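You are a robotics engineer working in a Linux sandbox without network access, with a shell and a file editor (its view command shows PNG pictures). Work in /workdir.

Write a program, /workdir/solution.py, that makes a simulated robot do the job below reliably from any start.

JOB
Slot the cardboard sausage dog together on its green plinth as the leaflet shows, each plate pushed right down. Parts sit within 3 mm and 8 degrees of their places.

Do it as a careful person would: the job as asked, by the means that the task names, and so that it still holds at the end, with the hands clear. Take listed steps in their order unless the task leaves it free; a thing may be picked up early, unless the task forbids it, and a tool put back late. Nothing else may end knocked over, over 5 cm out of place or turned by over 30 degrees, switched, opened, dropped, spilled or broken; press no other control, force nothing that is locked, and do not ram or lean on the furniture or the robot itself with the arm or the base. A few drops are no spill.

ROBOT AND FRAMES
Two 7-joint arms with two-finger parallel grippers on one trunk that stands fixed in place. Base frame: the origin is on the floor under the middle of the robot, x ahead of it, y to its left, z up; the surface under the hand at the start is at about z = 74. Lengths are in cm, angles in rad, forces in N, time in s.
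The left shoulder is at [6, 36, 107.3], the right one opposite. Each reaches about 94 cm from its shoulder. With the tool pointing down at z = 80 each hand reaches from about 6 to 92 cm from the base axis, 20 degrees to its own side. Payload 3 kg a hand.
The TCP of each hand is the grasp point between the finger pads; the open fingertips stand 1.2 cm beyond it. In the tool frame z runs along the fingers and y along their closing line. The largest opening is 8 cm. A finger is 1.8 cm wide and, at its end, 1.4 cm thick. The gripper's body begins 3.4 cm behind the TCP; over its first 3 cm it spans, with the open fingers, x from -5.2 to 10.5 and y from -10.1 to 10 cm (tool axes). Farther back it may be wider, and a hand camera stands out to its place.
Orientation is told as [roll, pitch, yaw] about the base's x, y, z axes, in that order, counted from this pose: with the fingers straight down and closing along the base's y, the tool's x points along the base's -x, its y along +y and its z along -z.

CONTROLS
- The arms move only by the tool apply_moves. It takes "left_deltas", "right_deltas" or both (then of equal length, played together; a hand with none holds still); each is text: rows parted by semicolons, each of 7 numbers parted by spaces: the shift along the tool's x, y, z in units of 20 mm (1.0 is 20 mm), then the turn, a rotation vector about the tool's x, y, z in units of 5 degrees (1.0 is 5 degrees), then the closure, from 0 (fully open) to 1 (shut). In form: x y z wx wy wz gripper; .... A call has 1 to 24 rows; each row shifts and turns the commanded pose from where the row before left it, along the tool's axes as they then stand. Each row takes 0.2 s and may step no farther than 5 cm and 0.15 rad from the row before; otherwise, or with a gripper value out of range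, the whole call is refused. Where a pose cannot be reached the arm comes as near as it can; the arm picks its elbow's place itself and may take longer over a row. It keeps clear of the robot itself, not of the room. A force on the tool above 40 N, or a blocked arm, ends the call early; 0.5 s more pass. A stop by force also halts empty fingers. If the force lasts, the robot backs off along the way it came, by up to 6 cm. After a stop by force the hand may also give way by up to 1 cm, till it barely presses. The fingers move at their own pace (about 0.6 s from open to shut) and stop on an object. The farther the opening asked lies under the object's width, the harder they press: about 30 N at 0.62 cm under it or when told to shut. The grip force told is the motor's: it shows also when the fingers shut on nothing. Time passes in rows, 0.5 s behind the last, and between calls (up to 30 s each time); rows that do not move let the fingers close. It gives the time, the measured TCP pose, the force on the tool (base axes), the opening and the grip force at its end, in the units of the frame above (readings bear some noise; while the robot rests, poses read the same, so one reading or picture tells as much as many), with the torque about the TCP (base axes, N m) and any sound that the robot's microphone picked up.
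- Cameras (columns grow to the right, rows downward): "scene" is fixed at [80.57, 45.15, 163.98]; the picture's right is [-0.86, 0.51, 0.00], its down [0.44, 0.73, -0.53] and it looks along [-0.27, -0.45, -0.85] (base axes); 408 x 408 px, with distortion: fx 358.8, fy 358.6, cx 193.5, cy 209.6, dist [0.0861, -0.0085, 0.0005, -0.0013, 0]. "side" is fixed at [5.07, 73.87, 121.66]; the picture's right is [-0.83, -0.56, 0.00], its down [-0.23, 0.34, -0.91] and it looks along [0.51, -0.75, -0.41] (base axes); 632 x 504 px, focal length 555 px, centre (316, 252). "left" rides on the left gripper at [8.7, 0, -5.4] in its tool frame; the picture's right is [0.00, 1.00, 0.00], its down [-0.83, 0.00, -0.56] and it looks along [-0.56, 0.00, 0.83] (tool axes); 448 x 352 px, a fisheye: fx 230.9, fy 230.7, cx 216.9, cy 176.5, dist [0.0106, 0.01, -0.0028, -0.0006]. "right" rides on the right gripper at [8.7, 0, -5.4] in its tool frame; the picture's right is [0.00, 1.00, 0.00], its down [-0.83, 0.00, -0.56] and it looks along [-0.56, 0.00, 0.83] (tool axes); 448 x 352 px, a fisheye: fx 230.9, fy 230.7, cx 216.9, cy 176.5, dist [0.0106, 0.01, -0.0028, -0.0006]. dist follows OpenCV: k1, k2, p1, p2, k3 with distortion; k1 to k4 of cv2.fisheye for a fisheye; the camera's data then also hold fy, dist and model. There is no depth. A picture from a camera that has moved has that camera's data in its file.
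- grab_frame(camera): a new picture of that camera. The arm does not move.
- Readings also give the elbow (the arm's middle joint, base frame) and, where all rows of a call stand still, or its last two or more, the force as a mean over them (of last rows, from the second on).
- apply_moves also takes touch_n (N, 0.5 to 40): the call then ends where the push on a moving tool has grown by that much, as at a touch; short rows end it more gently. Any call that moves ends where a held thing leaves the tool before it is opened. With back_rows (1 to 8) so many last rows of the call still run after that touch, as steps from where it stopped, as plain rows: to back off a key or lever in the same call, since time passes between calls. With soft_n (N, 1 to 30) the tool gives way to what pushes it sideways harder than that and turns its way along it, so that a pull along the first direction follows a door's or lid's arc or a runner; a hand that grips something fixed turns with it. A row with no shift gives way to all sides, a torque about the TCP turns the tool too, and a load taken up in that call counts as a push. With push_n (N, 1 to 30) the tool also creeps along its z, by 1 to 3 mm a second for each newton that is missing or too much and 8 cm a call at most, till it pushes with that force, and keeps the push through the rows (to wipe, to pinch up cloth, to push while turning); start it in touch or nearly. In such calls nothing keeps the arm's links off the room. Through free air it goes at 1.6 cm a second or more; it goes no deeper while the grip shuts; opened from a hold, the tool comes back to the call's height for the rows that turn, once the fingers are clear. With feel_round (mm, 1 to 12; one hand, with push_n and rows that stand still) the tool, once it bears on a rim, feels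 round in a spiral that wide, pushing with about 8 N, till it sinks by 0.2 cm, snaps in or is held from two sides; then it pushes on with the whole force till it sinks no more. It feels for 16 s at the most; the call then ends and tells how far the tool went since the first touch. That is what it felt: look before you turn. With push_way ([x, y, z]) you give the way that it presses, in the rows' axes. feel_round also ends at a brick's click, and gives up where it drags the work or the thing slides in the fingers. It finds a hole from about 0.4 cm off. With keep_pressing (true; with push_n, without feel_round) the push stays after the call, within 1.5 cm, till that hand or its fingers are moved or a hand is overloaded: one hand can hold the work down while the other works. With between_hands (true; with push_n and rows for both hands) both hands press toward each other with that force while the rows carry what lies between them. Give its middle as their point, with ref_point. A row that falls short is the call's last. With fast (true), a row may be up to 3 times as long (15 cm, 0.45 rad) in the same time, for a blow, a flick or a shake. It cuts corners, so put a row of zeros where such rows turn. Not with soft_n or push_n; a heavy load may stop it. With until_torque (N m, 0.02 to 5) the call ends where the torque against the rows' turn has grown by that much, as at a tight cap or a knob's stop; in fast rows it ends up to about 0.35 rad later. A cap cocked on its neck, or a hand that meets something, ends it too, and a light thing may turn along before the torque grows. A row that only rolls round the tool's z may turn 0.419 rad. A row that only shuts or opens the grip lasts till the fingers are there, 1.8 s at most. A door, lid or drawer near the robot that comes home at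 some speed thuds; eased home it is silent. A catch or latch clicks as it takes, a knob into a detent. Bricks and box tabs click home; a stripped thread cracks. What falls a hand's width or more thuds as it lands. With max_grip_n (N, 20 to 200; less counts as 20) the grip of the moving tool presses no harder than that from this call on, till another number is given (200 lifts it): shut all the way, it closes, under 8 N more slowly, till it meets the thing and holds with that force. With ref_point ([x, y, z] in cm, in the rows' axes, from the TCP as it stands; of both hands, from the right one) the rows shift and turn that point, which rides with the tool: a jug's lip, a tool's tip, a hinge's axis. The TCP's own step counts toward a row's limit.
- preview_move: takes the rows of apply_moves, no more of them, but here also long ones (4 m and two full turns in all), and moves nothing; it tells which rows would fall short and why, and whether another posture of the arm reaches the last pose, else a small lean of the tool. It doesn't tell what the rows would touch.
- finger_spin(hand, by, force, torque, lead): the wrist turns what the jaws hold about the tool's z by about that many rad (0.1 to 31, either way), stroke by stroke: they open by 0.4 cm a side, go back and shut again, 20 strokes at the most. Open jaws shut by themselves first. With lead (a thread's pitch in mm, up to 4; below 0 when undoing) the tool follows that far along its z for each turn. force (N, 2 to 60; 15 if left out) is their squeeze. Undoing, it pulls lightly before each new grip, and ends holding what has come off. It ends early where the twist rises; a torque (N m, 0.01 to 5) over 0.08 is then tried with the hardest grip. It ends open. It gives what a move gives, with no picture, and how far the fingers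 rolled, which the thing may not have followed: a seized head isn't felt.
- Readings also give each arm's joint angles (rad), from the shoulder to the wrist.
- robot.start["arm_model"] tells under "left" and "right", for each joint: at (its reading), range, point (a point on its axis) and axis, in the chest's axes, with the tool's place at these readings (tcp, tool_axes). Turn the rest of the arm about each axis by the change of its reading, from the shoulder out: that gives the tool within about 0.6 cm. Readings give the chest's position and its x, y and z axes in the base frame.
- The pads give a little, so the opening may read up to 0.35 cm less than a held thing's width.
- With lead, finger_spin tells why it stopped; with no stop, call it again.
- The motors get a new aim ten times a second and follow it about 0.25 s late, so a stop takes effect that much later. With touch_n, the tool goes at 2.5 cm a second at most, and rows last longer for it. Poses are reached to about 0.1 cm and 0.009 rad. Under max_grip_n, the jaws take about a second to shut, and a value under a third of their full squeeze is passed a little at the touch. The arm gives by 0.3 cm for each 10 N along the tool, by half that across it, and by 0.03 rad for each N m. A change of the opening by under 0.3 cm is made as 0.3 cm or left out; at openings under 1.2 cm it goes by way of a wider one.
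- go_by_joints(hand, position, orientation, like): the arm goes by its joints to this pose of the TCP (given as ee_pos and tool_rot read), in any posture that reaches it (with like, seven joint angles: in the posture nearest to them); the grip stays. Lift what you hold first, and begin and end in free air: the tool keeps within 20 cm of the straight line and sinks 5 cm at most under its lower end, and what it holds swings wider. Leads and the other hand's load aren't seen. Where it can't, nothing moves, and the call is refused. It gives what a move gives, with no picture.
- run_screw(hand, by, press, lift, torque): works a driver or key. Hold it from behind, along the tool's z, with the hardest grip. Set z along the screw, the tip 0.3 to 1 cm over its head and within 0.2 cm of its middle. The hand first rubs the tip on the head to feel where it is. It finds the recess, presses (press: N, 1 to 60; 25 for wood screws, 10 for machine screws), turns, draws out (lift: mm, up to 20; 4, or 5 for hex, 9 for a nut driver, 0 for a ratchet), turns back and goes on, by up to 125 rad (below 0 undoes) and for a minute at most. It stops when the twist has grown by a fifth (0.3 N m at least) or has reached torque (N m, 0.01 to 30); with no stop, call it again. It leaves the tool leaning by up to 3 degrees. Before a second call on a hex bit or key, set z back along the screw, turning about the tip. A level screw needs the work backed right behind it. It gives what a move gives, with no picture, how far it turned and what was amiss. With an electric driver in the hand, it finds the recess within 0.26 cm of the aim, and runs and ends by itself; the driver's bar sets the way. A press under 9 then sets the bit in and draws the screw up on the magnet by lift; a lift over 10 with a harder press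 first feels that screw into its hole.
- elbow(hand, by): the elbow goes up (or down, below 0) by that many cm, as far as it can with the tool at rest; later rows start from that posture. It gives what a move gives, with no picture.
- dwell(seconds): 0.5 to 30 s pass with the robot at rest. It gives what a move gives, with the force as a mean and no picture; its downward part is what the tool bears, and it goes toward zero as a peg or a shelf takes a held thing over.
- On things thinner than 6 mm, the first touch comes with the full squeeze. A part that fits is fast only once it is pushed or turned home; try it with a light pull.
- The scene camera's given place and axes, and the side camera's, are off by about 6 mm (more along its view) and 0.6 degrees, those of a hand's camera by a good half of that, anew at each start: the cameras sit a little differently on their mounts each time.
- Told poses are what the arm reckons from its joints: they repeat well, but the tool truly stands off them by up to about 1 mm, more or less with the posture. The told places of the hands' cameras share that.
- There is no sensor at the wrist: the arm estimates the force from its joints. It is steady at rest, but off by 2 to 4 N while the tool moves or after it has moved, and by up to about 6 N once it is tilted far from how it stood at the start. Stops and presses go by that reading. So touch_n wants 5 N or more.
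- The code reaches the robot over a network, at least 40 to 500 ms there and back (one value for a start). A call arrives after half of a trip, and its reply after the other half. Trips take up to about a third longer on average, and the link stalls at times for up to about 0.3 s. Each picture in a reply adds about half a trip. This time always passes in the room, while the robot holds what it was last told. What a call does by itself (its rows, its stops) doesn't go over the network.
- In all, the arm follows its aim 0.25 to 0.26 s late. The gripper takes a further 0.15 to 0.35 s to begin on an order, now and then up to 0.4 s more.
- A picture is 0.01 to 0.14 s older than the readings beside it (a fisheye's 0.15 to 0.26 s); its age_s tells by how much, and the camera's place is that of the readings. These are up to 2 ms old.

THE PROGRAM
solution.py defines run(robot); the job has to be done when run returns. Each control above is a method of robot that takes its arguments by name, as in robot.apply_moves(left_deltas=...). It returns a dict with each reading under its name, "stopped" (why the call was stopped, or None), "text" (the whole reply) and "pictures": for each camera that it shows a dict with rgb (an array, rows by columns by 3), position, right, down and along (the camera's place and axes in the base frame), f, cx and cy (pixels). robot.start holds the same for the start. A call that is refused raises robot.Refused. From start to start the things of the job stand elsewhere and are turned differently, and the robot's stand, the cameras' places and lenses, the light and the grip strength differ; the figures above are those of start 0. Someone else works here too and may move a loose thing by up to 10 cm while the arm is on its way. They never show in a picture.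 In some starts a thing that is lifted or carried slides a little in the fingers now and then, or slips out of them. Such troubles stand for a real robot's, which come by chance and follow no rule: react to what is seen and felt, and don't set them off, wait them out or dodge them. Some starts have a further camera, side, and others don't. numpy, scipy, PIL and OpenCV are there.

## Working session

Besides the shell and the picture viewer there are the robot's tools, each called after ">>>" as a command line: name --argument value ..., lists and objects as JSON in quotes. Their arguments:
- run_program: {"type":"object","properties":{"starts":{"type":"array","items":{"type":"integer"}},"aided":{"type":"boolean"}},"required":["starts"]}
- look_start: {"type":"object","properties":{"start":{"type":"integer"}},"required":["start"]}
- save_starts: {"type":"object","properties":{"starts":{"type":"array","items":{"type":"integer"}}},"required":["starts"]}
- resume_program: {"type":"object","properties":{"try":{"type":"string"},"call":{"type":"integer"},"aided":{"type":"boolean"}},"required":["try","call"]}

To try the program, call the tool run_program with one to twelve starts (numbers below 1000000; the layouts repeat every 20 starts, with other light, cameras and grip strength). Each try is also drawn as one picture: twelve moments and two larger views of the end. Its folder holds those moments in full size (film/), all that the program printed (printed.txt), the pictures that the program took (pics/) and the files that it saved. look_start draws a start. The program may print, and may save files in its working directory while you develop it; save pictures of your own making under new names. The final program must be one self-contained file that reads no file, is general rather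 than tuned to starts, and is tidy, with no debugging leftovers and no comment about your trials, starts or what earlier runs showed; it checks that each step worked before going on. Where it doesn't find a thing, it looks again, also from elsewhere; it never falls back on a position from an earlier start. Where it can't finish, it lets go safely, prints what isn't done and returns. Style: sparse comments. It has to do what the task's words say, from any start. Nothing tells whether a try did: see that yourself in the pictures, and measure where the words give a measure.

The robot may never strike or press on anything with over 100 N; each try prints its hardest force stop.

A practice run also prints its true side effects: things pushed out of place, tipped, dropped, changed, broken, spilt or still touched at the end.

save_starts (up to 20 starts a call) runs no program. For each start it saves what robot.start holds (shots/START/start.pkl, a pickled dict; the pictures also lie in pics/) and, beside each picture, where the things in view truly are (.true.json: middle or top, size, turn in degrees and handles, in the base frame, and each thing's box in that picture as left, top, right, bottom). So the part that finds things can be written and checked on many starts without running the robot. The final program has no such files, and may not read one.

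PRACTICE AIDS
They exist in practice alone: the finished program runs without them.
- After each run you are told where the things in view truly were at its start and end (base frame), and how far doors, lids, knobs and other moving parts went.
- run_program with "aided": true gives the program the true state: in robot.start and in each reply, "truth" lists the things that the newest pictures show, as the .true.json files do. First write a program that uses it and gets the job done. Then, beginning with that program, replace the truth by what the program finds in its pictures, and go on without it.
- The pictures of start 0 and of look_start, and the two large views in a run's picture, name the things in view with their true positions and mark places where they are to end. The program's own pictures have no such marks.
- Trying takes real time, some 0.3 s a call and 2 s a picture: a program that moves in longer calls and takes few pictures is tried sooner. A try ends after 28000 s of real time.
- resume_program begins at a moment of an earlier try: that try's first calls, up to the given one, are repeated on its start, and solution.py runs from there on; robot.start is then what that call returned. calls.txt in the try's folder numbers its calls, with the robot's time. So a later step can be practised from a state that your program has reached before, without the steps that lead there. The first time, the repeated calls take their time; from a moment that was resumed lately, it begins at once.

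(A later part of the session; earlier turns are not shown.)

View /workdir/v.png

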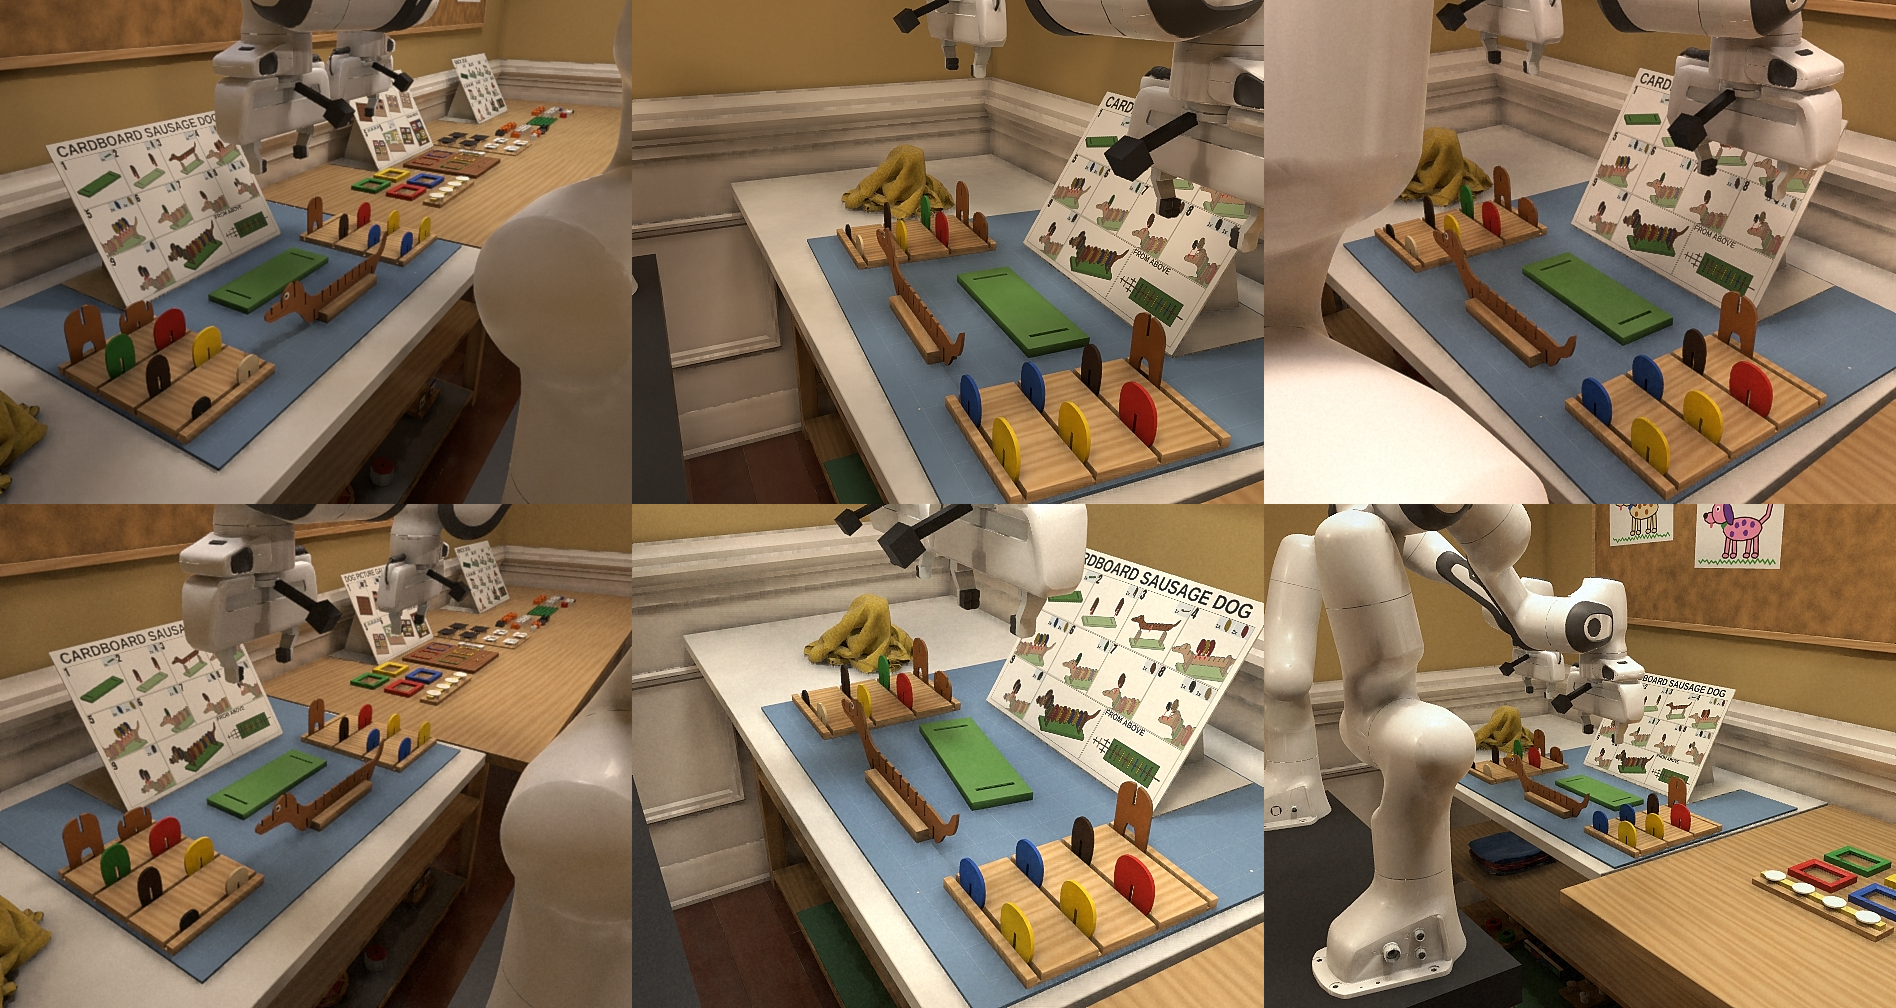

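View /workdir/v2.png

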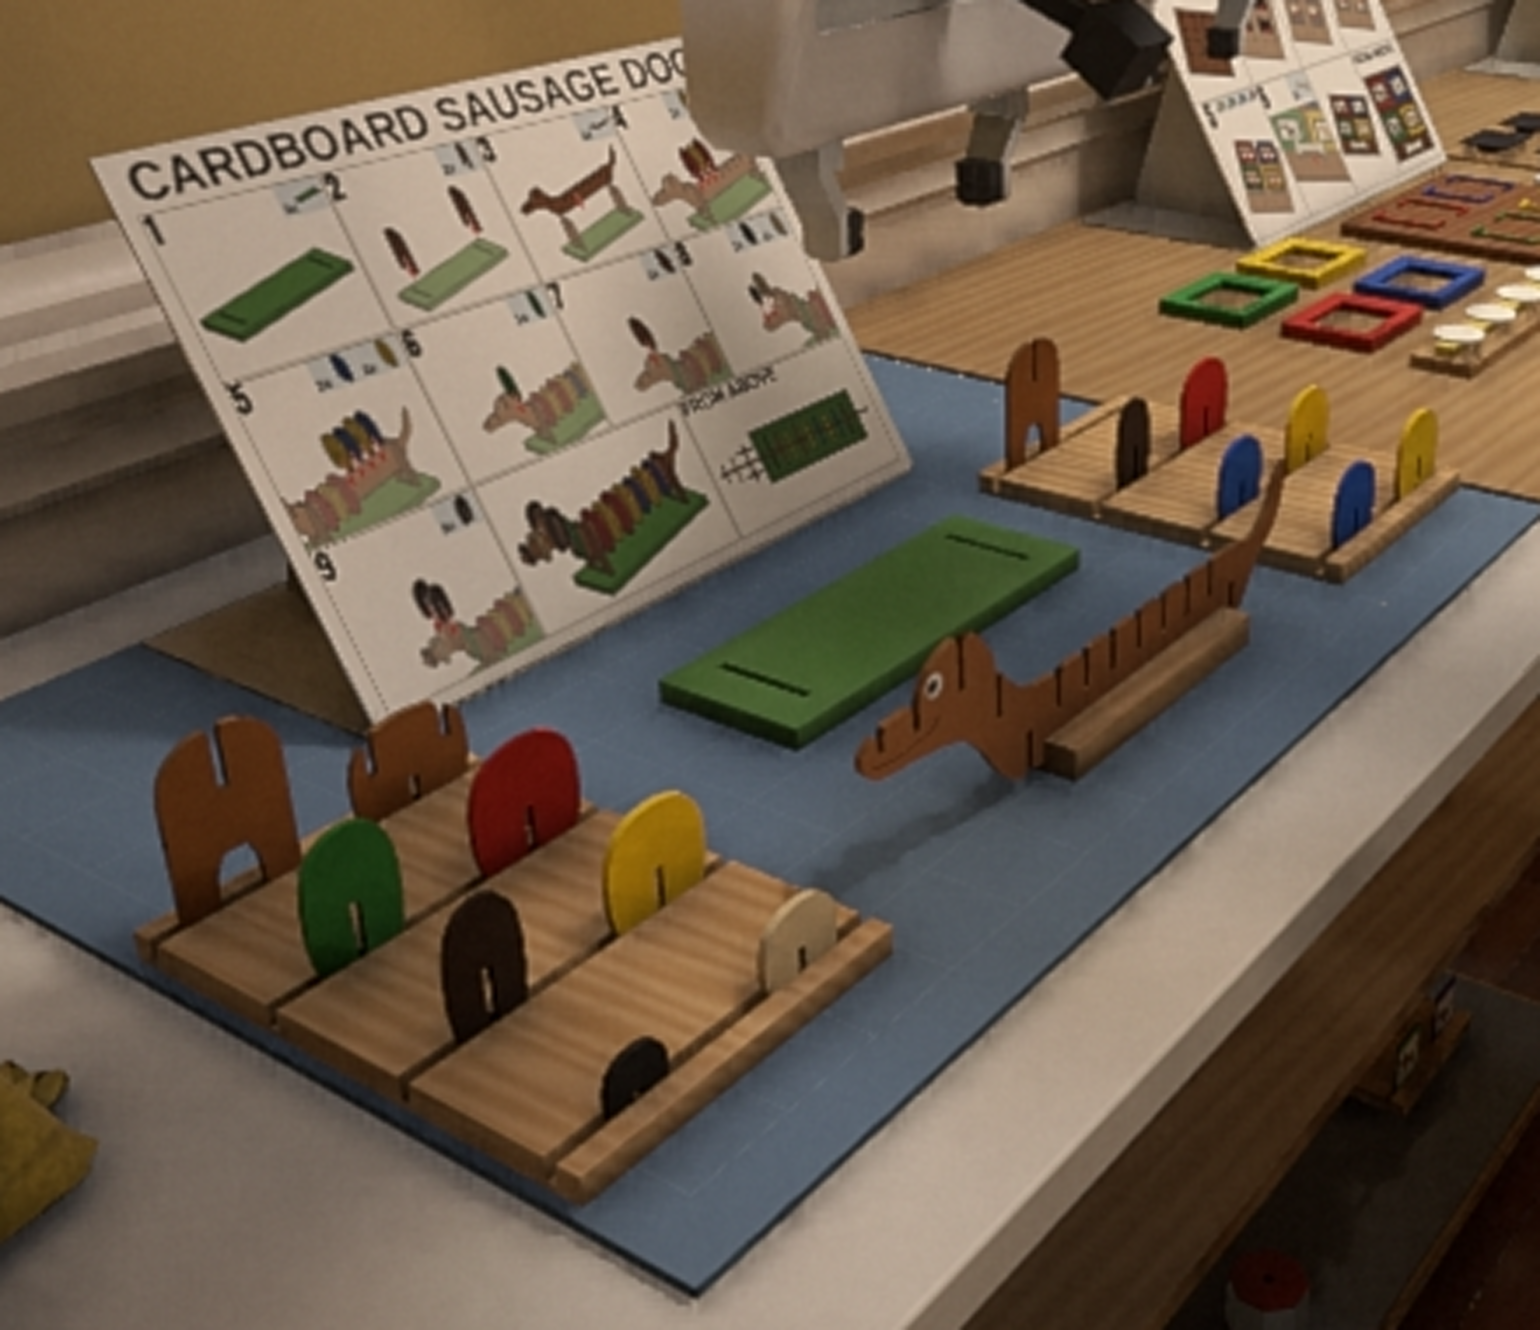

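```bash
mkdir -p /workdir/dev; cd /workdir; cat > dev/cam.py <<'EOF'
import numpy as np, cv2, json, pickle
def load(p):
    d=json.load(open(p+'.json')); d['rgb']=cv2.imread(p+'.png')[:,:,::-1].copy()
    return d
def axes(c):
    return np.array([c['right'],c['down'],c['along']],float)
def proj(c,P):
    P=np.asarray(P,float); q=(P-np.array(c['position']))@axes(c).T
    fy=c.get('fy',c['f'])
    if c.get('model')=='fisheye':
        r=np.hypot(q[...,0],q[...,1])+1e-12; th=np.arctan2(r,q[...,2]); k=c['dist']
        td=th*(1+k[0]*th**2+k[1]*th**4+k[2]*th**6+k[3]*th**8)
        x=q[...,0]/r*td; y=q[...,1]/r*td
    else:
        x=q[...,0]/q[...,2]; y=q[...,1]/q[...,2]
        if 'dist' in c:
            k1,k2,p1,p2,k3=c['dist']; r2=x*x+y*y; s=1+k1*r2+k2*r2*r2+k3*r2**3
            x,y=x*s+2*p1*x*y+p2*(r2+2*x*x), y*s+p1*(r2+2*y*y)+2*p2*x*y
    return np.stack([c['f']*x+c['cx'],fy*y+c['cy']],-1)
def ray(c,uv):
    uv=np.asarray(uv,float); fy=c.get('fy',c['f'])
    x=(uv[...,0]-c['cx'])/c['f']; y=(uv[...,1]-c['cy'])/fy
    if c.get('model')=='fisheye':
        td=np.hypot(x,y)+1e-12; th=td.copy(); k=c['dist']
        for _ in range(8): th=td/(1+k[0]*th**2+k[1]*th**4+k[2]*th**6+k[3]*th**8)
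        q=np.stack([np.sin(th)*x/td,np.sin(th)*y/td,np.cos(th)],-1)
    else:
        if 'dist' in c:
            k1,k2,p1,p2,k3=c['dist']; x0,y0=x,y
            for _ in range(10):
                r2=x*x+y*y; s=1+k1*r2+k2*r2*r2+k3*r2**3
                x,y=(x0-2*p1*x*y-p2*(r2+2*x*x))/s,(y0-p1*(r2+2*y*y)-2*p2*x*y)/s
        q=np.stack([x,y,np.ones_like(x)],-1); q/=np.linalg.norm(q,axis=-1,keepdims=True)
    return q@axes(c)
def tri(obs):
    A=np.zeros((3,3)); b=np.zeros(3)
    for c,uv in obs:
        d=ray(c,uv); M=np.eye(3)-np.outer(d,d); A+=M; b+=M@np.array(c['position'])
    return np.linalg.solve(A,b)
def onz(c,uv,z):
    d=ray(c,uv); p=np.array(c['position']); return p+d*((z-p[2])/d[...,2])[...,None]
def rect(c,o,u,v,ur,vr,res=0.03):
    a=np.arange(ur[0],ur[1],res); b=np.arange(vr[1],vr[0],-res)
    P=np.array(o)+a[None,:,None]*np.array(u)+b[:,None,None]*np.array(v)
    m=proj(c,P).astype(np.float32)
    return cv2.remap(c['rgb'],m[...,0],m[...,1],cv2.INTER_CUBIC)
def save(p,im): cv2.imwrite(p,np.ascontiguousarray(im[:,:,::-1]))
EOF
cd dev; python3 -c "
from cam import *
s=load('../shots/0/pics/000_side'); l=load('../shots/0/pics/000_left'); sc=load('../shots/0/pics/000_scene')
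print(onz(s,[126,306],74.6),onz(s,[281,233],74.6), onz(l,[68,221],74.6), onz(l,[208,234],74.6))
p0=onz(s,[126,306],74.6)
d=ray(s,[46,145]); p=np.array(s['position']); print(p+d*(p0[1]-p[1])/d[1])
"
python3 -c "
import pickle
for i in range(20):
    s=pickle.load(open(f'/workdir/shots/{i}/start.pkl','rb'))
    print(i,[ (round(s['pictures'][k]['f'],1),s['pictures'][k]['cx'],s['pictures'][k]['cy']) for k in ('left','right','scene','side')], s['left_tool_rot'])
"
```

```text
[78.70617126 23.56729538 74.6       ] [ 77.12418597 -17.79451317  74.6       ] [ 77.87455625 -20.9722093   74.6       ] [79.88468901 13.64116005 74.6       ]
[ 93.60837601  23.56729538 100.42088039]
0 [(230.9, 216.9, 176.5), (230.9, 216.9, 176.5), (358.8, 193.5, 209.6), (555.2, 316.0, 252.0)] [0.0, -0.002, -0.001]
1 [(230.9, 216.9, 176.5), (230.9, 216.9, 176.5), (385.3, 193.5, 209.6), (679.4, 316.0, 252.0)] [0.0, 0.0, 0.0]
2 [(230.9, 216.9, 176.5), (230.9, 216.9, 176.5), (362.5, 193.5, 209.6), (692.4, 316.0, 252.0)] [0.0, 0.0, -0.001]
3 [(230.9, 216.9, 176.5), (230.9, 216.9, 176.5), (515.2, 193.5, 209.6), (543.8, 316.0, 252.0)] [0.0, 0.0, 0.0]
4 [(230.9, 216.9, 176.5), (230.9, 216.9, 176.5), (378.9, 193.5, 209.6), (692.4, 316.0, 252.0)] [0.0, 0.0, 0.001]
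5 [(230.9, 216.9, 176.5), (230.9, 216.9, 176.5), (451.3, 193.5, 209.6), (692.4, 316.0, 252.0)] [0.0, 0.0, 0.0]
6 [(230.9, 216.9, 176.5), (230.9, 216.9, 176.5), (491.7, 193.5, 209.6), (573.1, 316.0, 252.0)] [0.0, 0.0, 0.0]
7 [(230.9, 216.9, 176.5), (230.9, 216.9, 176.5), (528.0, 193.5, 209.6), (692.4, 316.0, 252.0)] [0.0, 0.0, 0.001]
8 [(230.9, 216.9, 176.5), (230.9, 216.9, 176.5), (375.9, 193.5, 209.6), (680.7, 316.0, 252.0)] [0.0, 0.0, 0.002]
9 [(230.9, 216.9, 176.5), (230.9, 216.9, 176.5), (496.4, 193.5, 209.6), (692.4, 316.0, 252.0)] [0.0, 0.0, 0.0]
10 [(230.9, 216.9, 176.5), (230.9, 216.9, 176.5), (533.2, 193.5, 209.6), (692.4, 316.0, 252.0)] [0.0, 0.0, 0.0]
11 [(230.9, 216.9, 176.5), (230.9, 216.9, 176.5), (538.6, 193.5, 209.6), (692.4, 316.0, 252.0)] [0.0, 0.0, 0.0]
12 [(230.9, 216.9, 176.5), (230.9, 216.9, 176.5), (407.9, 193.5, 209.6), (691.4, 316.0, 252.0)] [0.0, 0.0, -0.002]
13 [(230.9, 216.9, 176.5), (230.9, 216.9, 176.5), (567.3, 193.5, 209.6), (559.9, 316.0, 252.0)] [0.0, 0.0, 0.002]
14 [(230.9, 216.9, 176.5), (230.9, 216.9, 176.5), (396.0, 193.5, 209.6), (692.4, 316.0, 252.0)] [0.0, 0.0, 0.0]
15 [(230.9, 216.9, 176.5), (230.9, 216.9, 176.5), (335.9, 193.5, 209.6), (671.1, 316.0, 252.0)] [0.002, 0.0, 0.0]
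16 [(230.9, 216.9, 176.5), (230.9, 216.9, 176.5), (485.8, 193.5, 209.6), (692.4, 316.0, 252.0)] [0.0, 0.0, 0.0]
17 [(230.9, 216.9, 176.5), (230.9, 216.9, 176.5), (423.1, 193.5, 209.6), (692.4, 316.0, 252.0)] [0.0, 0.0, 0.0]
18 [(230.9, 216.9, 176.5), (230.9, 216.9, 176.5), (421.3, 193.5, 209.6), (692.4, 316.0, 252.0)] [0.0, 0.0, 0.0]
19 [(230.9, 216.9, 176.5), (230.9, 216.9, 176.5), (567.3, 193.5, 209.6), (541.7, 316.0, 252.0)] [0.0, -0.002, 0.0]
```

```bash
cd /workdir; cat > dev/base0.py <<'EOF'
import numpy as np, cv2, time, pickle
from scipy.spatial.transform import Rotation as Rot
R0=np.diag([-1.,1.,-1.])
def rpy(r,p,y): return Rot.from_euler('xyz',[r,p,y]).as_matrix()@R0
class Arm:
    def __init__(s,robot,side):
        s.robot=robot; s.side=side; s.g=0.0; s.take(robot.start)
        s.g=1-s.w/8
        s.g=min(max(s.g,0),1)
    def take(s,r):
        s.r=r; s.p=np.array(r[s.side+'_ee_pos']); s.R=rpy(*r[s.side+'_tool_rot']); s.f=np.array(r[s.side+'_contact_force']); s.w=r[s.side+'_gripper_width']
    def rows(s,way,step=4.0,turn=0.14):
        p,R=s.p,s.R; out=[]
        for q,Q in way:
            q=np.array(q,float); w=Rot.from_matrix(R.T@Q).as_rotvec()
            n=max(1,int(np.ceil(max(np.linalg.norm(q-p)/step,np.linalg.norm(w)/turn))))
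            d=(q-p)/n
            for i in range(n):
                out.append(np.r_[R.T@d/2,np.degrees(w/n)/5,s.g]); R=R@Rot.from_rotvec(w/n).as_matrix()
            p=q
        return out
    def send(s,rows,**k):
        for i in range(0,len(rows),24):
            t=time.time()
            r=s.robot.apply_moves(**{s.side+'_deltas':'; '.join(' '.join(f'{v:.5f}' for v in x) for x in rows[i:i+24])},**k)
            s.take(r)
            if r['stopped']: print('STOP',r['stopped']); break
        return r
    def go(s,p,R=None,step=4.0,**k):
        return s.send(s.rows([(p,s.R if R is None else R)],step),**k)
    def camgo(s,c,R):
        return s.go(np.array(c)-R@np.array([8.7,0,-5.4]),R)
    def look(s):
        return s.robot.grab_frame(camera=s.side)
EOF
cat dev/base0.py > solution.py; cat >> solution.py <<'EOF'
def run(robot):
    L=Arm(robot,'left'); Rr=Arm(robot,'right')
    r=Rr.go([50,-40,103]); print(r['text']); print(r.keys(), r['pictures'].keys())
    R=rpy(0,np.radians(-26),0)
    n=np.array([-.865,0,.5]); up=np.array([.5,0,.865])
    for s,ys in ((20,(16,3,-10)),(9,(-10,3,16))):
        for y in ys:
            c=np.array([78.5,y,74.6])+s*up+15*n
            r=L.camgo(c,R); print(c,r['left_ee_pos'],r['left_tool_rot'],r['t'],list(r['pictures']))
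            r=L.look(); print(r['text'])
EOF
```

```text
(no output)
```

>>> run_program --starts '[0]' --aided true

```text
start 0: the program ran to its end; ended at 12 s after 13 calls; force stops 0; side effects: none; picture: runs/002_start0/film.png
truly, at the start (base frame, cm): green plinth middle [64.2, 1.5, 75.3], turned -90.0 degrees; body plate middle [49.2, 3.5, 79.8], turned -90.0 degrees; leg plate middle [69.6, 36.9, 79.4], turned -90.0 degrees; leg plate middle [69.9, -21.1, 79.4], turned -90.0 degrees; red rib middle [62.3, 28.1, 78.2], turned -90.0 degrees; yellow rib middle [54.9, 28.0, 77.9], turned -90.0 degrees; red rib middle [62.5, -29.9, 78.2], turned -90.0 degrees; yellow rib middle [55.1, -30.0, 77.9], turned -90.0 degrees; blue rib middle [47.7, -21.2, 77.7], turned -90.0 degrees; yellow rib middle [47.7, -30.0, 77.9], turned -90.0 degrees; blue rib middle [55.1, -21.2, 77.7], turned -90.0 degrees; green collar middle [62.2, 36.9, 78.4], turned -90.0 degrees; head plate middle [69.7, 28.1, 77.7], turned -90.0 degrees; muzzle plate middle [47.5, 28.0, 77.0], turned -90.0 degrees; nose plate middle [47.4, 36.8, 76.5], turned -90.0 degrees; ear plate middle [54.8, 36.8, 78.2], turned -90.0 degrees
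truly, at the end (base frame, cm): green plinth middle [64.2, 1.5, 75.3], turned -90.0 degrees; body plate middle [49.2, 3.5, 79.8], turned -90.0 degrees; leg plate middle [69.6, 36.9, 79.4], turned -90.0 degrees; leg plate middle [69.9, -21.1, 79.4], turned -90.0 degrees; red rib middle [62.3, 28.1, 78.2], turned -90.0 degrees; yellow rib middle [54.9, 28.0, 77.9], turned -90.0 degrees; red rib middle [62.5, -29.9, 78.2], turned -90.0 degrees; yellow rib middle [55.1, -30.0, 77.9], turned -90.0 degrees; blue rib middle [47.7, -21.2, 77.7], turned -90.0 degrees; yellow rib middle [47.7, -30.0, 77.9], turned -90.0 degrees; blue rib middle [55.1, -21.2, 77.7], turned -90.0 degrees; green collar middle [62.2, 36.9, 78.4], turned -90.0 degrees; head plate middle [69.7, 28.1, 77.7], turned -90.0 degrees; muzzle plate middle [47.5, 28.0, 77.0], turned -90.0 degrees; nose plate middle [47.4, 36.8, 76.5], turned -90.0 degrees; ear plate middle [54.8, 36.8, 78.2], turned -90.0 degrees
t: 1.8
left_ee_pos: [50.45, 15.71, 103.09]
left_tool_rot: [0.0, -0.002, -0.001]
left_contact_force: [0.4, 0.4, 0.5]
left_wrist_torque: [-0.03, 0.17, 0.15]
left_gripper_width: 8.01
left_gripper_force: 0.0
left_joint angles: [0.333, -0.129, 0.094, 2.328, 0.014, 0.941, 0.417]
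left_elbow: [9.6, 33.91, 139.7]
right_ee_pos: [49.98, -39.91, 102.97]
right_tool_rot: [0.004, -0.002, 0.0]
right_contact_force: [1.3, -0.3, -0.1]
right_wrist_torque: [0.11, 0.16, 0.04]
right_gripper_width: 8.01
right_gripper_force: 0.0
right_joint angles: [0.007, -0.271, -0.094, 2.478, -0.028, 0.93, -0.07]
right_elbow: [5.52, -36.81, 139.89]
right joints allow a turn about the tool's z of: [2.269, -4.363]
chest position: [0.01, 0.02, 107.29]
chest axes: [[1.0, -0.0001, -0.0002], [0.0001, 1.0, -0.0001], [0.0002, 0.0001, 1.0]]
dict_keys(['stopped', 'text', 't', 'left_ee_pos', 'left_tool_rot', 'left_contact_force', 'left_wrist_torque', 'left_gripper_width', 'left_gripper_force', 'left_joint angles', 'left_elbow', 'right_ee_pos', 'right_tool_rot', 'right_contact_force', 'right_wrist_torque', 'right_gripper_width', 'right_gripper_force', 'right_joint angles', 'right_elbow', "right joints allow a turn about the tool's z of", 'chest position', 'chest axes', 'truth', 'pictures']) dict_keys([])
[75.525 16.    99.4  ] [85.66, 16.03, 98.27] [0.0, -0.447, -0.003] 4.3 []
taken
[75.525  3.    99.4  ] [85.73, 3.05, 98.49] [0.002, -0.461, 0.007] 5.8 []
taken
[ 75.525 -10.     99.4  ] [85.63, -1.33, 98.38] [0.0, -0.461, 0.005] 6.9 []
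taken
[ 70.025 -10.     89.885] [80.12, -9.95, 88.84] [0.004, -0.452, -0.002] 8.4 []
taken
[70.025  3.    89.885] [80.31, 2.89, 88.78] [-0.005, -0.454, -0.002] 10.6 []
taken
[70.025 16.    89.885] [80.23, 16.09, 88.85] [-0.002, -0.45, 0.003] 12.2 []
taken
```

```bash
cd /workdir; ls -R runs/002_start0 | head -50; cat runs/002_start0/calls.txt; cd dev; python3 -c "
from cam import *
import glob
fs=sorted(glob.glob('../runs/002_start0/pics/*left.png'))[-6:]
print(fs)
cs=[load(f[:-4]) for f in fs]
up=np.array([.5,0,.865])
ims=[]
for c in cs:
    s=(np.array(c['position'])-[78.5,0,74.6])@up; y=c['position'][1]
    ims.append(rect(c,[78.5,0,74.6],[0,-1,0],up,(-y-10,-y+10),(s-8,s+8),0.022)[:720,:900])
save('../v.png',np.vstack([np.hstack([ims[0],ims[2]]),np.hstack([ims[5],ims[3]])]))
save('../v2.png',np.hstack([ims[1],ims[4]]))
"
```

```text
runs/002_start0:
calls.txt
film
film.png
pics
printed.txt
solution.py

runs/002_start0/film:
00_0s.png
01_0s.png
02_6s.png
03_6s.png
04_6s.png
05_6s.png
06_12s.png
07_12s.png
08_12s.png
09_12s.png
10_12s.png
11_12s.png

runs/002_start0/pics:
000_left.json
000_left.png
000_right.json
000_right.png
000_scene.json
000_scene.png
000_side.json
000_side.png
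003_left.json
003_left.png
006_left.json
006_left.png
008_left.json
008_left.png
010_left.json
010_left.png
012_left.json
012_left.png
015_left.json
015_left.png
1 1.8 s apply_moves
2 4.3 s apply_moves
3 4.3 s grab_frame
4 5.8 s apply_moves
5 5.8 s grab_frame
6 6.9 s apply_moves
7 7.0 s grab_frame
8 8.4 s apply_moves
9 8.5 s grab_frame
10 10.6 s apply_moves
11 10.7 s grab_frame
12 12.2 s apply_moves
13 12.3 s grab_frame
['../runs/002_start0/pics/003_left.png', '../runs/002_start0/pics/006_left.png', '../runs/002_start0/pics/008_left.png', '../runs/002_start0/pics/010_left.png', '../runs/002_start0/pics/012_left.png', '../runs/002_start0/pics/015_left.png']
```

View /workdir/v.png

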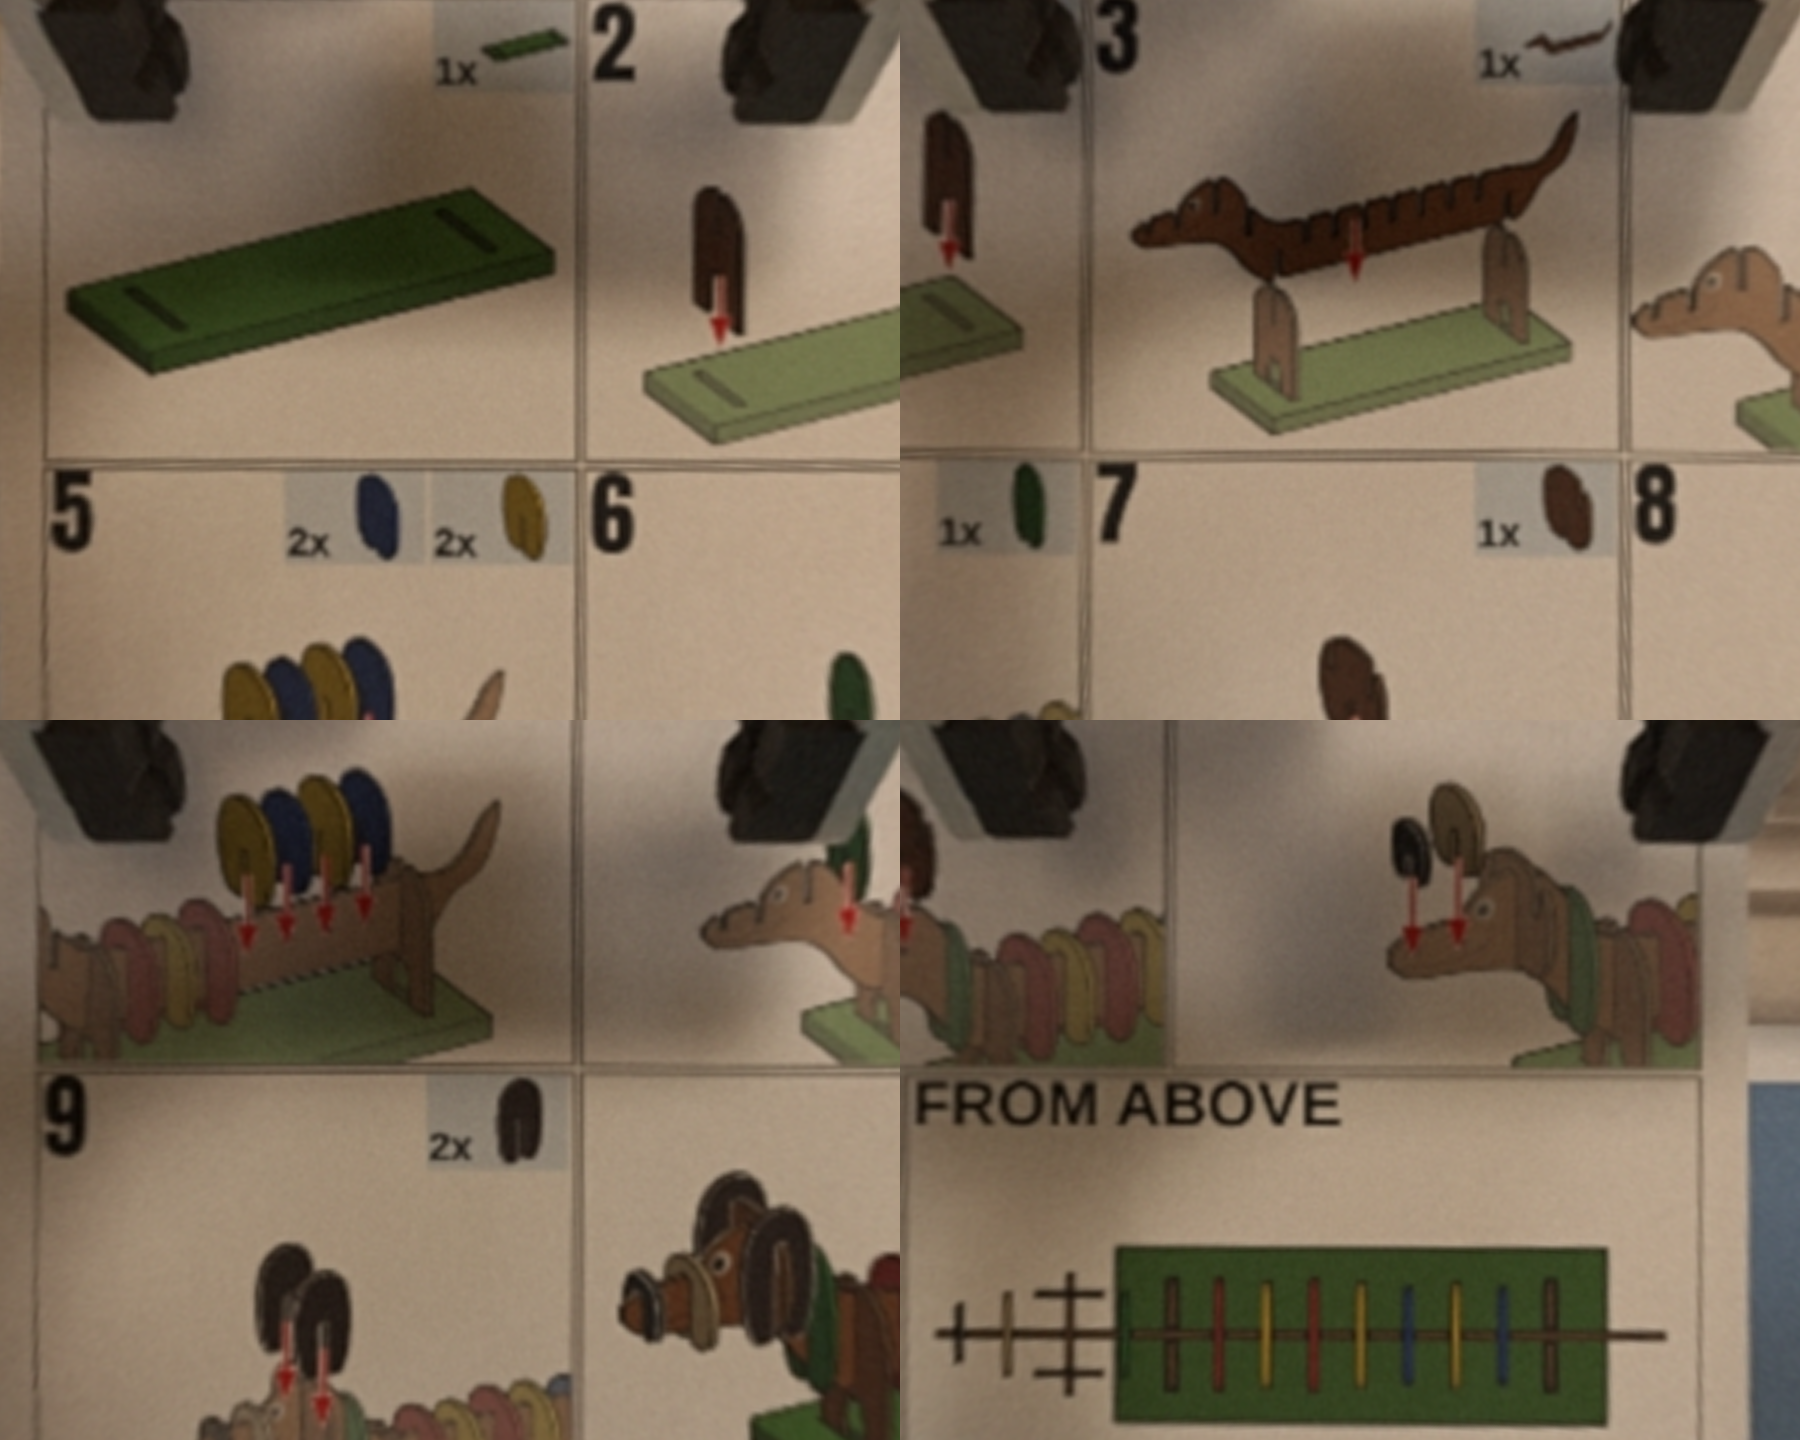

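```bash
cd /workdir; cat dev/base0.py > solution.py; cat >> solution.py <<'EOF'
def run(robot):
    L=Arm(robot,'left'); Rr=Arm(robot,'right')
    print(robot.start['truth'])
    Rr.go([45,-45,103])
    log=[]
    def shot(A,c,R,tag):
        A.camgo(c,R); r=robot.dwell(seconds=0.5); A.take(r); r=A.look()
        p=r['pictures'][A.side]; log.append((tag,A.side,A.p,A.R,p)); print(tag,A.p,list(r))
    R=rpy(0,np.radians(-30),0)
    L.go([45,15,98],R)
    for y in (20,14,7,0,-7,-13):
        shot(L,[36,y,87.5],R,'body')
    L.go([45,15,98],R)
    for x,z in ((35.5,86),(43,88.5),(50,89),(57.5,90.5)):
        for y in (28,36.8):
            shot(L,[x,y,z],R,'rackL')
    L.go([60,20,98],rpy(0,0,0))
    for y in (11.1,1.5,-8.1):
        shot(L,[56,y,92],rpy(0,0,0),'plinth')
    L.go([60,0,92],rpy(0,0,0))
    for yaw in (-45,-90,-135):
        R=rpy(0,0,np.radians(yaw)); L.go([64,5,88],R); shot(L,np.array([64,5,88])+R@[8.7,0,-5.4],R,'plinth')
    for yaw in (0,45,90):
        R=rpy(0,0,np.radians(yaw)); L.go([64,5,88],R); shot(L,np.array([64,5,88])+R@[8.7,0,-5.4],R,'plinth')
    R=rpy(0,0,0); L.go([64,5,88],R)
    for g in (0.5,0.75,1):
        L.g=g; L.go(L.p); shot(L,np.array([64,5,88])+R@[8.7,0,-5.4],R,'fing')
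    L.go([50,40,100])
    R=rpy(0,np.radians(-30),0)
    for x,z in ((35.5,87),(43,88.5),(50,89),(57.5,90.5)):
        for y in (-30,-21.2):
            shot(Rr,[x,y,z],R,'rackR')
    pickle.dump(log,open('log.pkl','wb'))
EOF
```

```text
(no output)
```

>>> run_program --starts '[0]' --aided true

```text
start 0: the program ran to its end; ended at 99 s after 118 calls; force stops 0; side effects: none; picture: runs/003_start0/film.png
truly, at the start (base frame, cm): green plinth middle [64.2, 1.5, 75.3], turned -90.0 degrees; body plate middle [49.2, 3.5, 79.8], turned -90.0 degrees; leg plate middle [69.6, 36.9, 79.4], turned -90.0 degrees; leg plate middle [69.9, -21.1, 79.4], turned -90.0 degrees; red rib middle [62.3, 28.1, 78.2], turned -90.0 degrees; yellow rib middle [54.9, 28.0, 77.9], turned -90.0 degrees; red rib middle [62.5, -29.9, 78.2], turned -90.0 degrees; yellow rib middle [55.1, -30.0, 77.9], turned -90.0 degrees; blue rib middle [47.7, -21.2, 77.7], turned -90.0 degrees; yellow rib middle [47.7, -30.0, 77.9], turned -90.0 degrees; blue rib middle [55.1, -21.2, 77.7], turned -90.0 degrees; green collar middle [62.2, 36.9, 78.4], turned -90.0 degrees; head plate middle [69.7, 28.1, 77.7], turned -90.0 degrees; muzzle plate middle [47.5, 28.0, 77.0], turned -90.0 degrees; nose plate middle [47.4, 36.8, 76.5], turned -90.0 degrees; ear plate middle [54.8, 36.8, 78.2], turned -90.0 degrees
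truly, at the end (base frame, cm): green plinth middle [64.2, 1.5, 75.3], turned -90.0 degrees; body plate middle [49.2, 3.5, 79.8], turned -90.0 degrees; leg plate middle [69.6, 36.9, 79.4], turned -90.0 degrees; leg plate middle [69.9, -21.1, 79.4], turned -90.0 degrees; red rib middle [62.3, 28.1, 78.2], turned -90.0 degrees; yellow rib middle [54.9, 28.0, 77.9], turned -90.0 degrees; red rib middle [62.5, -29.9, 78.2], turned -90.0 degrees; yellow rib middle [55.1, -30.0, 77.9], turned -90.0 degrees; blue rib middle [47.7, -21.2, 77.7], turned -90.0 degrees; yellow rib middle [47.7, -30.0, 77.9], turned -90.0 degrees; blue rib middle [55.1, -21.2, 77.7], turned -90.0 degrees; green collar middle [62.2, 36.9, 78.4], turned -90.0 degrees; head plate middle [69.7, 28.1, 77.7], turned -90.0 degrees; muzzle plate middle [47.5, 28.0, 77.0], turned -90.0 degrees; nose plate middle [47.4, 36.8, 76.5], turned -90.0 degrees; ear plate middle [54.8, 36.8, 78.2], turned -90.0 degrees
ken', 'truth', 'pictures']
body [46.2   7.01 87.23] ['stopped', 'text', 'taken', 'truth', 'pictures']
body [4.627e+01 2.000e-02 8.710e+01] ['stopped', 'text', 'taken', 'truth', 'pictures']
body [46.27 -7.02 87.2 ] ['stopped', 'text', 'taken', 'truth', 'pictures']
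body [ 46.2  -12.98  87.22] ['stopped', 'text', 'taken', 'truth', 'pictures']
rackL [45.8  28.07 85.67] ['stopped', 'text', 'taken', 'truth', 'pictures']
rackL [45.73 36.78 85.67] ['stopped', 'text', 'taken', 'truth', 'pictures']
rackL [53.2  28.07 88.2 ] ['stopped', 'text', 'taken', 'truth', 'pictures']
rackL [53.21 36.74 88.15] ['stopped', 'text', 'taken', 'truth', 'pictures']
rackL [60.22 28.03 88.69] ['stopped', 'text', 'taken', 'truth', 'pictures']
rackL [60.27 36.8  88.72] ['stopped', 'text', 'taken', 'truth', 'pictures']
rackL [65.71 30.28 89.72] ['stopped', 'text', 'taken', 'truth', 'pictures']
rackL [67.78 36.82 90.14] ['stopped', 'text', 'taken', 'truth', 'pictures']
plinth [67.43 36.19 90.04] ['stopped', 'text', 'taken', 'truth', 'pictures']
plinth [67.22 35.26 89.8 ] ['stopped', 'text', 'taken', 'truth', 'pictures']
plinth [67.05 34.31 89.61] ['stopped', 'text', 'taken', 'truth', 'pictures']
plinth [66.21 31.4  89.2 ] ['stopped', 'text', 'taken', 'truth', 'pictures']
plinth [65.54 26.94 88.76] ['stopped', 'text', 'taken', 'truth', 'pictures']
plinth [64.89 21.96 88.38] ['stopped', 'text', 'taken', 'truth', 'pictures']
plinth [64.79 21.39 88.19] ['stopped', 'text', 'taken', 'truth', 'pictures']
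plinth [64.54 20.87 88.07] ['stopped', 'text', 'taken', 'truth', 'pictures']
plinth [64.28 20.28 87.87] ['stopped', 'text', 'taken', 'truth', 'pictures']
fing [64.08 19.95 87.71] ['stopped', 'text', 'taken', 'truth', 'pictures']
fing [64.01 19.81 87.71] ['stopped', 'text', 'taken', 'truth', 'pictures']
fing [63.98 19.68 87.61] ['stopped', 'text', 'taken', 'truth', 'pictures']
rackR [ 45.8  -29.97  86.74] ['stopped', 'text', 'taken', 'truth', 'pictures']
rackR [ 45.73 -21.39  86.66] ['stopped', 'text', 'taken', 'truth', 'pictures']
rackR [ 53.16 -29.79  88.19] ['stopped', 'text', 'taken', 'truth', 'pictures']
rackR [ 53.18 -21.22  88.15] ['stopped', 'text', 'taken', 'truth', 'pictures']
rackR [ 60.24 -29.97  88.72] ['stopped', 'text', 'taken', 'truth', 'pictures']
rackR [ 60.3  -21.36  88.75] ['stopped', 'text', 'taken', 'truth', 'pictures']
rackR [ 67.78 -29.81  90.16] ['stopped', 'text', 'taken', 'truth', 'pictures']
rackR [ 67.71 -21.33  90.1 ] ['stopped', 'text', 'taken', 'truth', 'pictures']
```

```bash
cd /workdir; head -c 1500 runs/003_start0/printed.txt; grep -c STOP runs/003_start0/printed.txt; sed -n 36,60p runs/003_start0/calls.txt; ls runs/003_start0
```

```text
[{'name': 'green plinth', 'centre': [64.2, 1.5, 75.3], 'size': [25.0, 9.0, 1.4], 'yaw': -90.0, 'tilt': 0, 'foot_top_z': [74.6, 76.0]}, {'name': 'body plate', 'centre': [49.2, 3.5, 79.8], 'size': [37.0, 0.4, 9.2], 'yaw': -90.0, 'tilt': 0, 'foot_top_z': [75.2, 84.4]}, {'name': 'leg plate', 'centre': [69.6, 36.9, 79.4], 'size': [5.6, 0.4, 8.8], 'yaw': -90.0, 'tilt': 0, 'foot_top_z': [75.0, 83.8]}, {'name': 'leg plate', 'centre': [69.9, -21.1, 79.4], 'size': [5.6, 0.4, 8.8], 'yaw': -90.0, 'tilt': 0, 'foot_top_z': [75.0, 83.8]}, {'name': 'red rib', 'centre': [62.3, 28.1, 78.2], 'size': [5.8, 0.4, 6.4], 'yaw':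 -90.0, 'tilt': 0, 'foot_top_z': [75.0, 81.4]}, {'name': 'yellow rib', 'centre': [54.9, 28.0, 77.9], 'size': [5.4, 0.4, 5.8], 'yaw': -90.0, 'tilt': 0, 'foot_top_z': [75.0, 80.8]}, {'name': 'red rib', 'centre': [62.5, -29.9, 78.2], 'size': [5.8, 0.4, 6.4], 'yaw': -90.0, 'tilt': 0, 'foot_top_z': [75.0, 81.4]}, {'name': 'yellow rib', 'centre': [55.1, -30.0, 77.9], 'size': [5.4, 0.4, 5.8], 'yaw': -90.0, 'tilt': 0, 'foot_top_z': [75.0, 80.8]}, {'name': 'blue rib', 'centre': [47.7, -21.2, 77.7], 'size': [5.0, 0.4, 5.4], 'yaw': -90.0, 'tilt': 0, 'foot_top_z': [75.0, 80.4]}, {'name': 'yellow rib', 'centre': [47.7, -30.0, 77.9], 'size': [5.4, 0.4, 5.8], 'yaw': -90.0, 'tilt': 0, 'foot_top_z': [75.0, 80.8]}, {'name': 'blue rib', 'centre': [55.1, -21.2, 77.7], 'size': [5.0, 0.4, 5.4], 'yaw': -90.0, 'tilt': 0, 'foot_top_z': [75.0, 80.4]}, {'name': 'green collar', 'centre': [62.2, 36.9, 78.0
36 31.7 s grab_frame
37 33.5 s apply_moves
38 34.5 s dwell
39 34.5 s grab_frame
40 36.0 s apply_moves
41 37.0 s dwell
42 37.0 s grab_frame
43 38.0 s apply_moves
44 39.1 s dwell
45 39.1 s grab_frame
46 39.9 s apply_moves
47 40.7 s apply_moves
48 41.8 s dwell
49 41.8 s grab_frame
50 42.6 s apply_moves
51 43.6 s dwell
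52 43.7 s grab_frame
53 44.5 s apply_moves
54 45.5 s dwell
55 45.6 s grab_frame
56 46.5 s apply_moves
57 47.2 s apply_moves
58 48.0 s apply_moves
59 49.1 s dwell
60 49.1 s grab_frame
calls.txt
film
film.png
log.pkl
pics
printed.txt
solution.py
```

View /workdir/runs/003_start0/film.png

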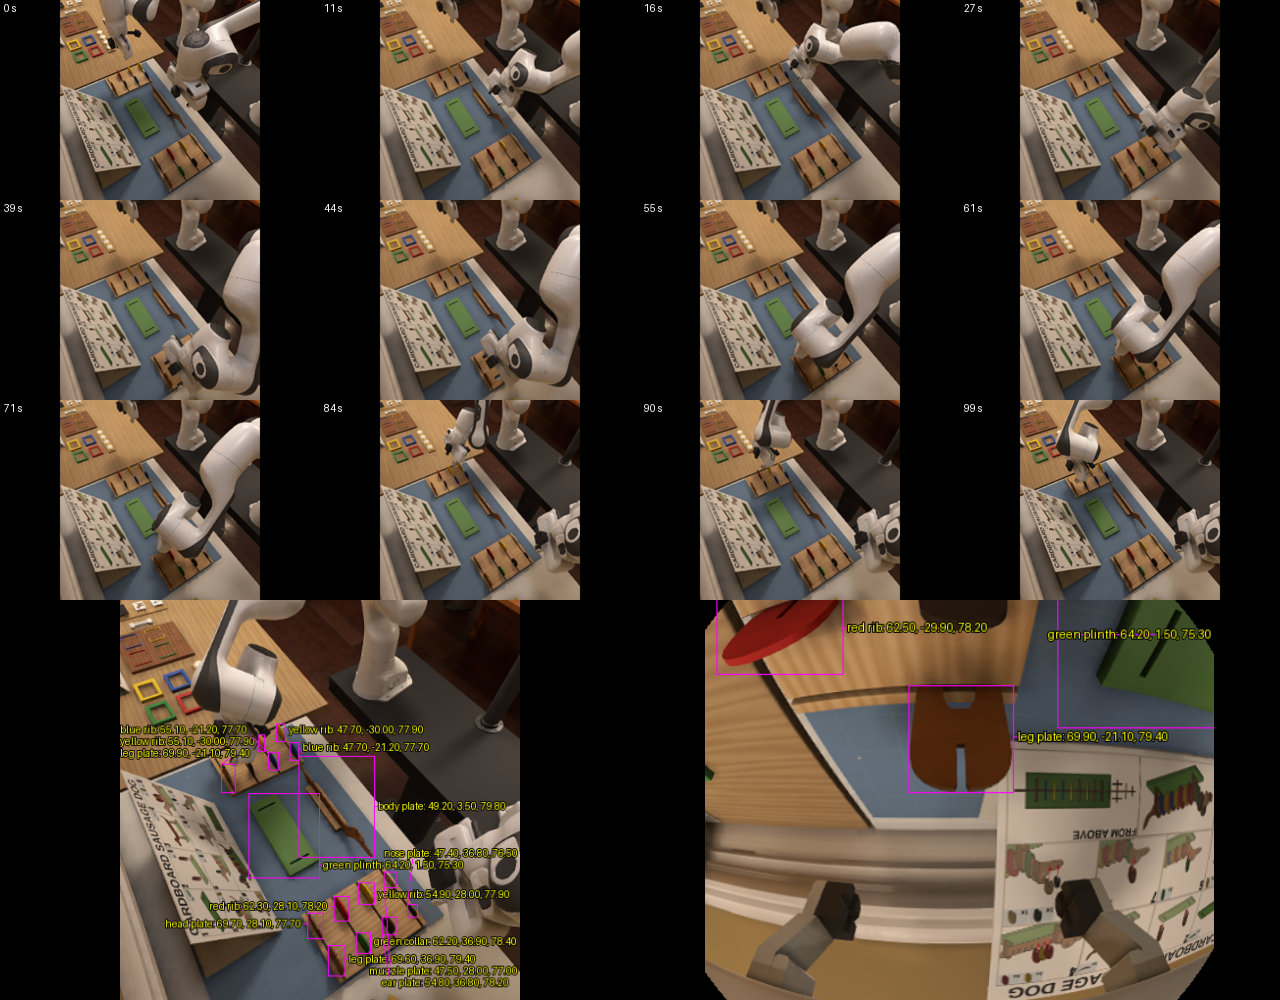

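```bash
cd /workdir; cat dev/base0.py > solution.py; cat >> solution.py <<'EOF'
def run(robot):
    L=Arm(robot,'left'); Rr=Arm(robot,'right')
    print([l for l in robot.start['text'].split('\n') if not l.startswith('right')])
    rows=L.rows([([60,20,98],rpy(0,0,0))])
    r=robot.preview_move(left_deltas='; '.join(' '.join(f'{v:.5f}' for v in x) for x in rows)); print(r)
    r=L.go([60,20,98],rpy(0,0,0))
    print([l for l in r['text'].split('\n') if not l.startswith('right')], list(r))
EOF
```

```text
(no output)
```

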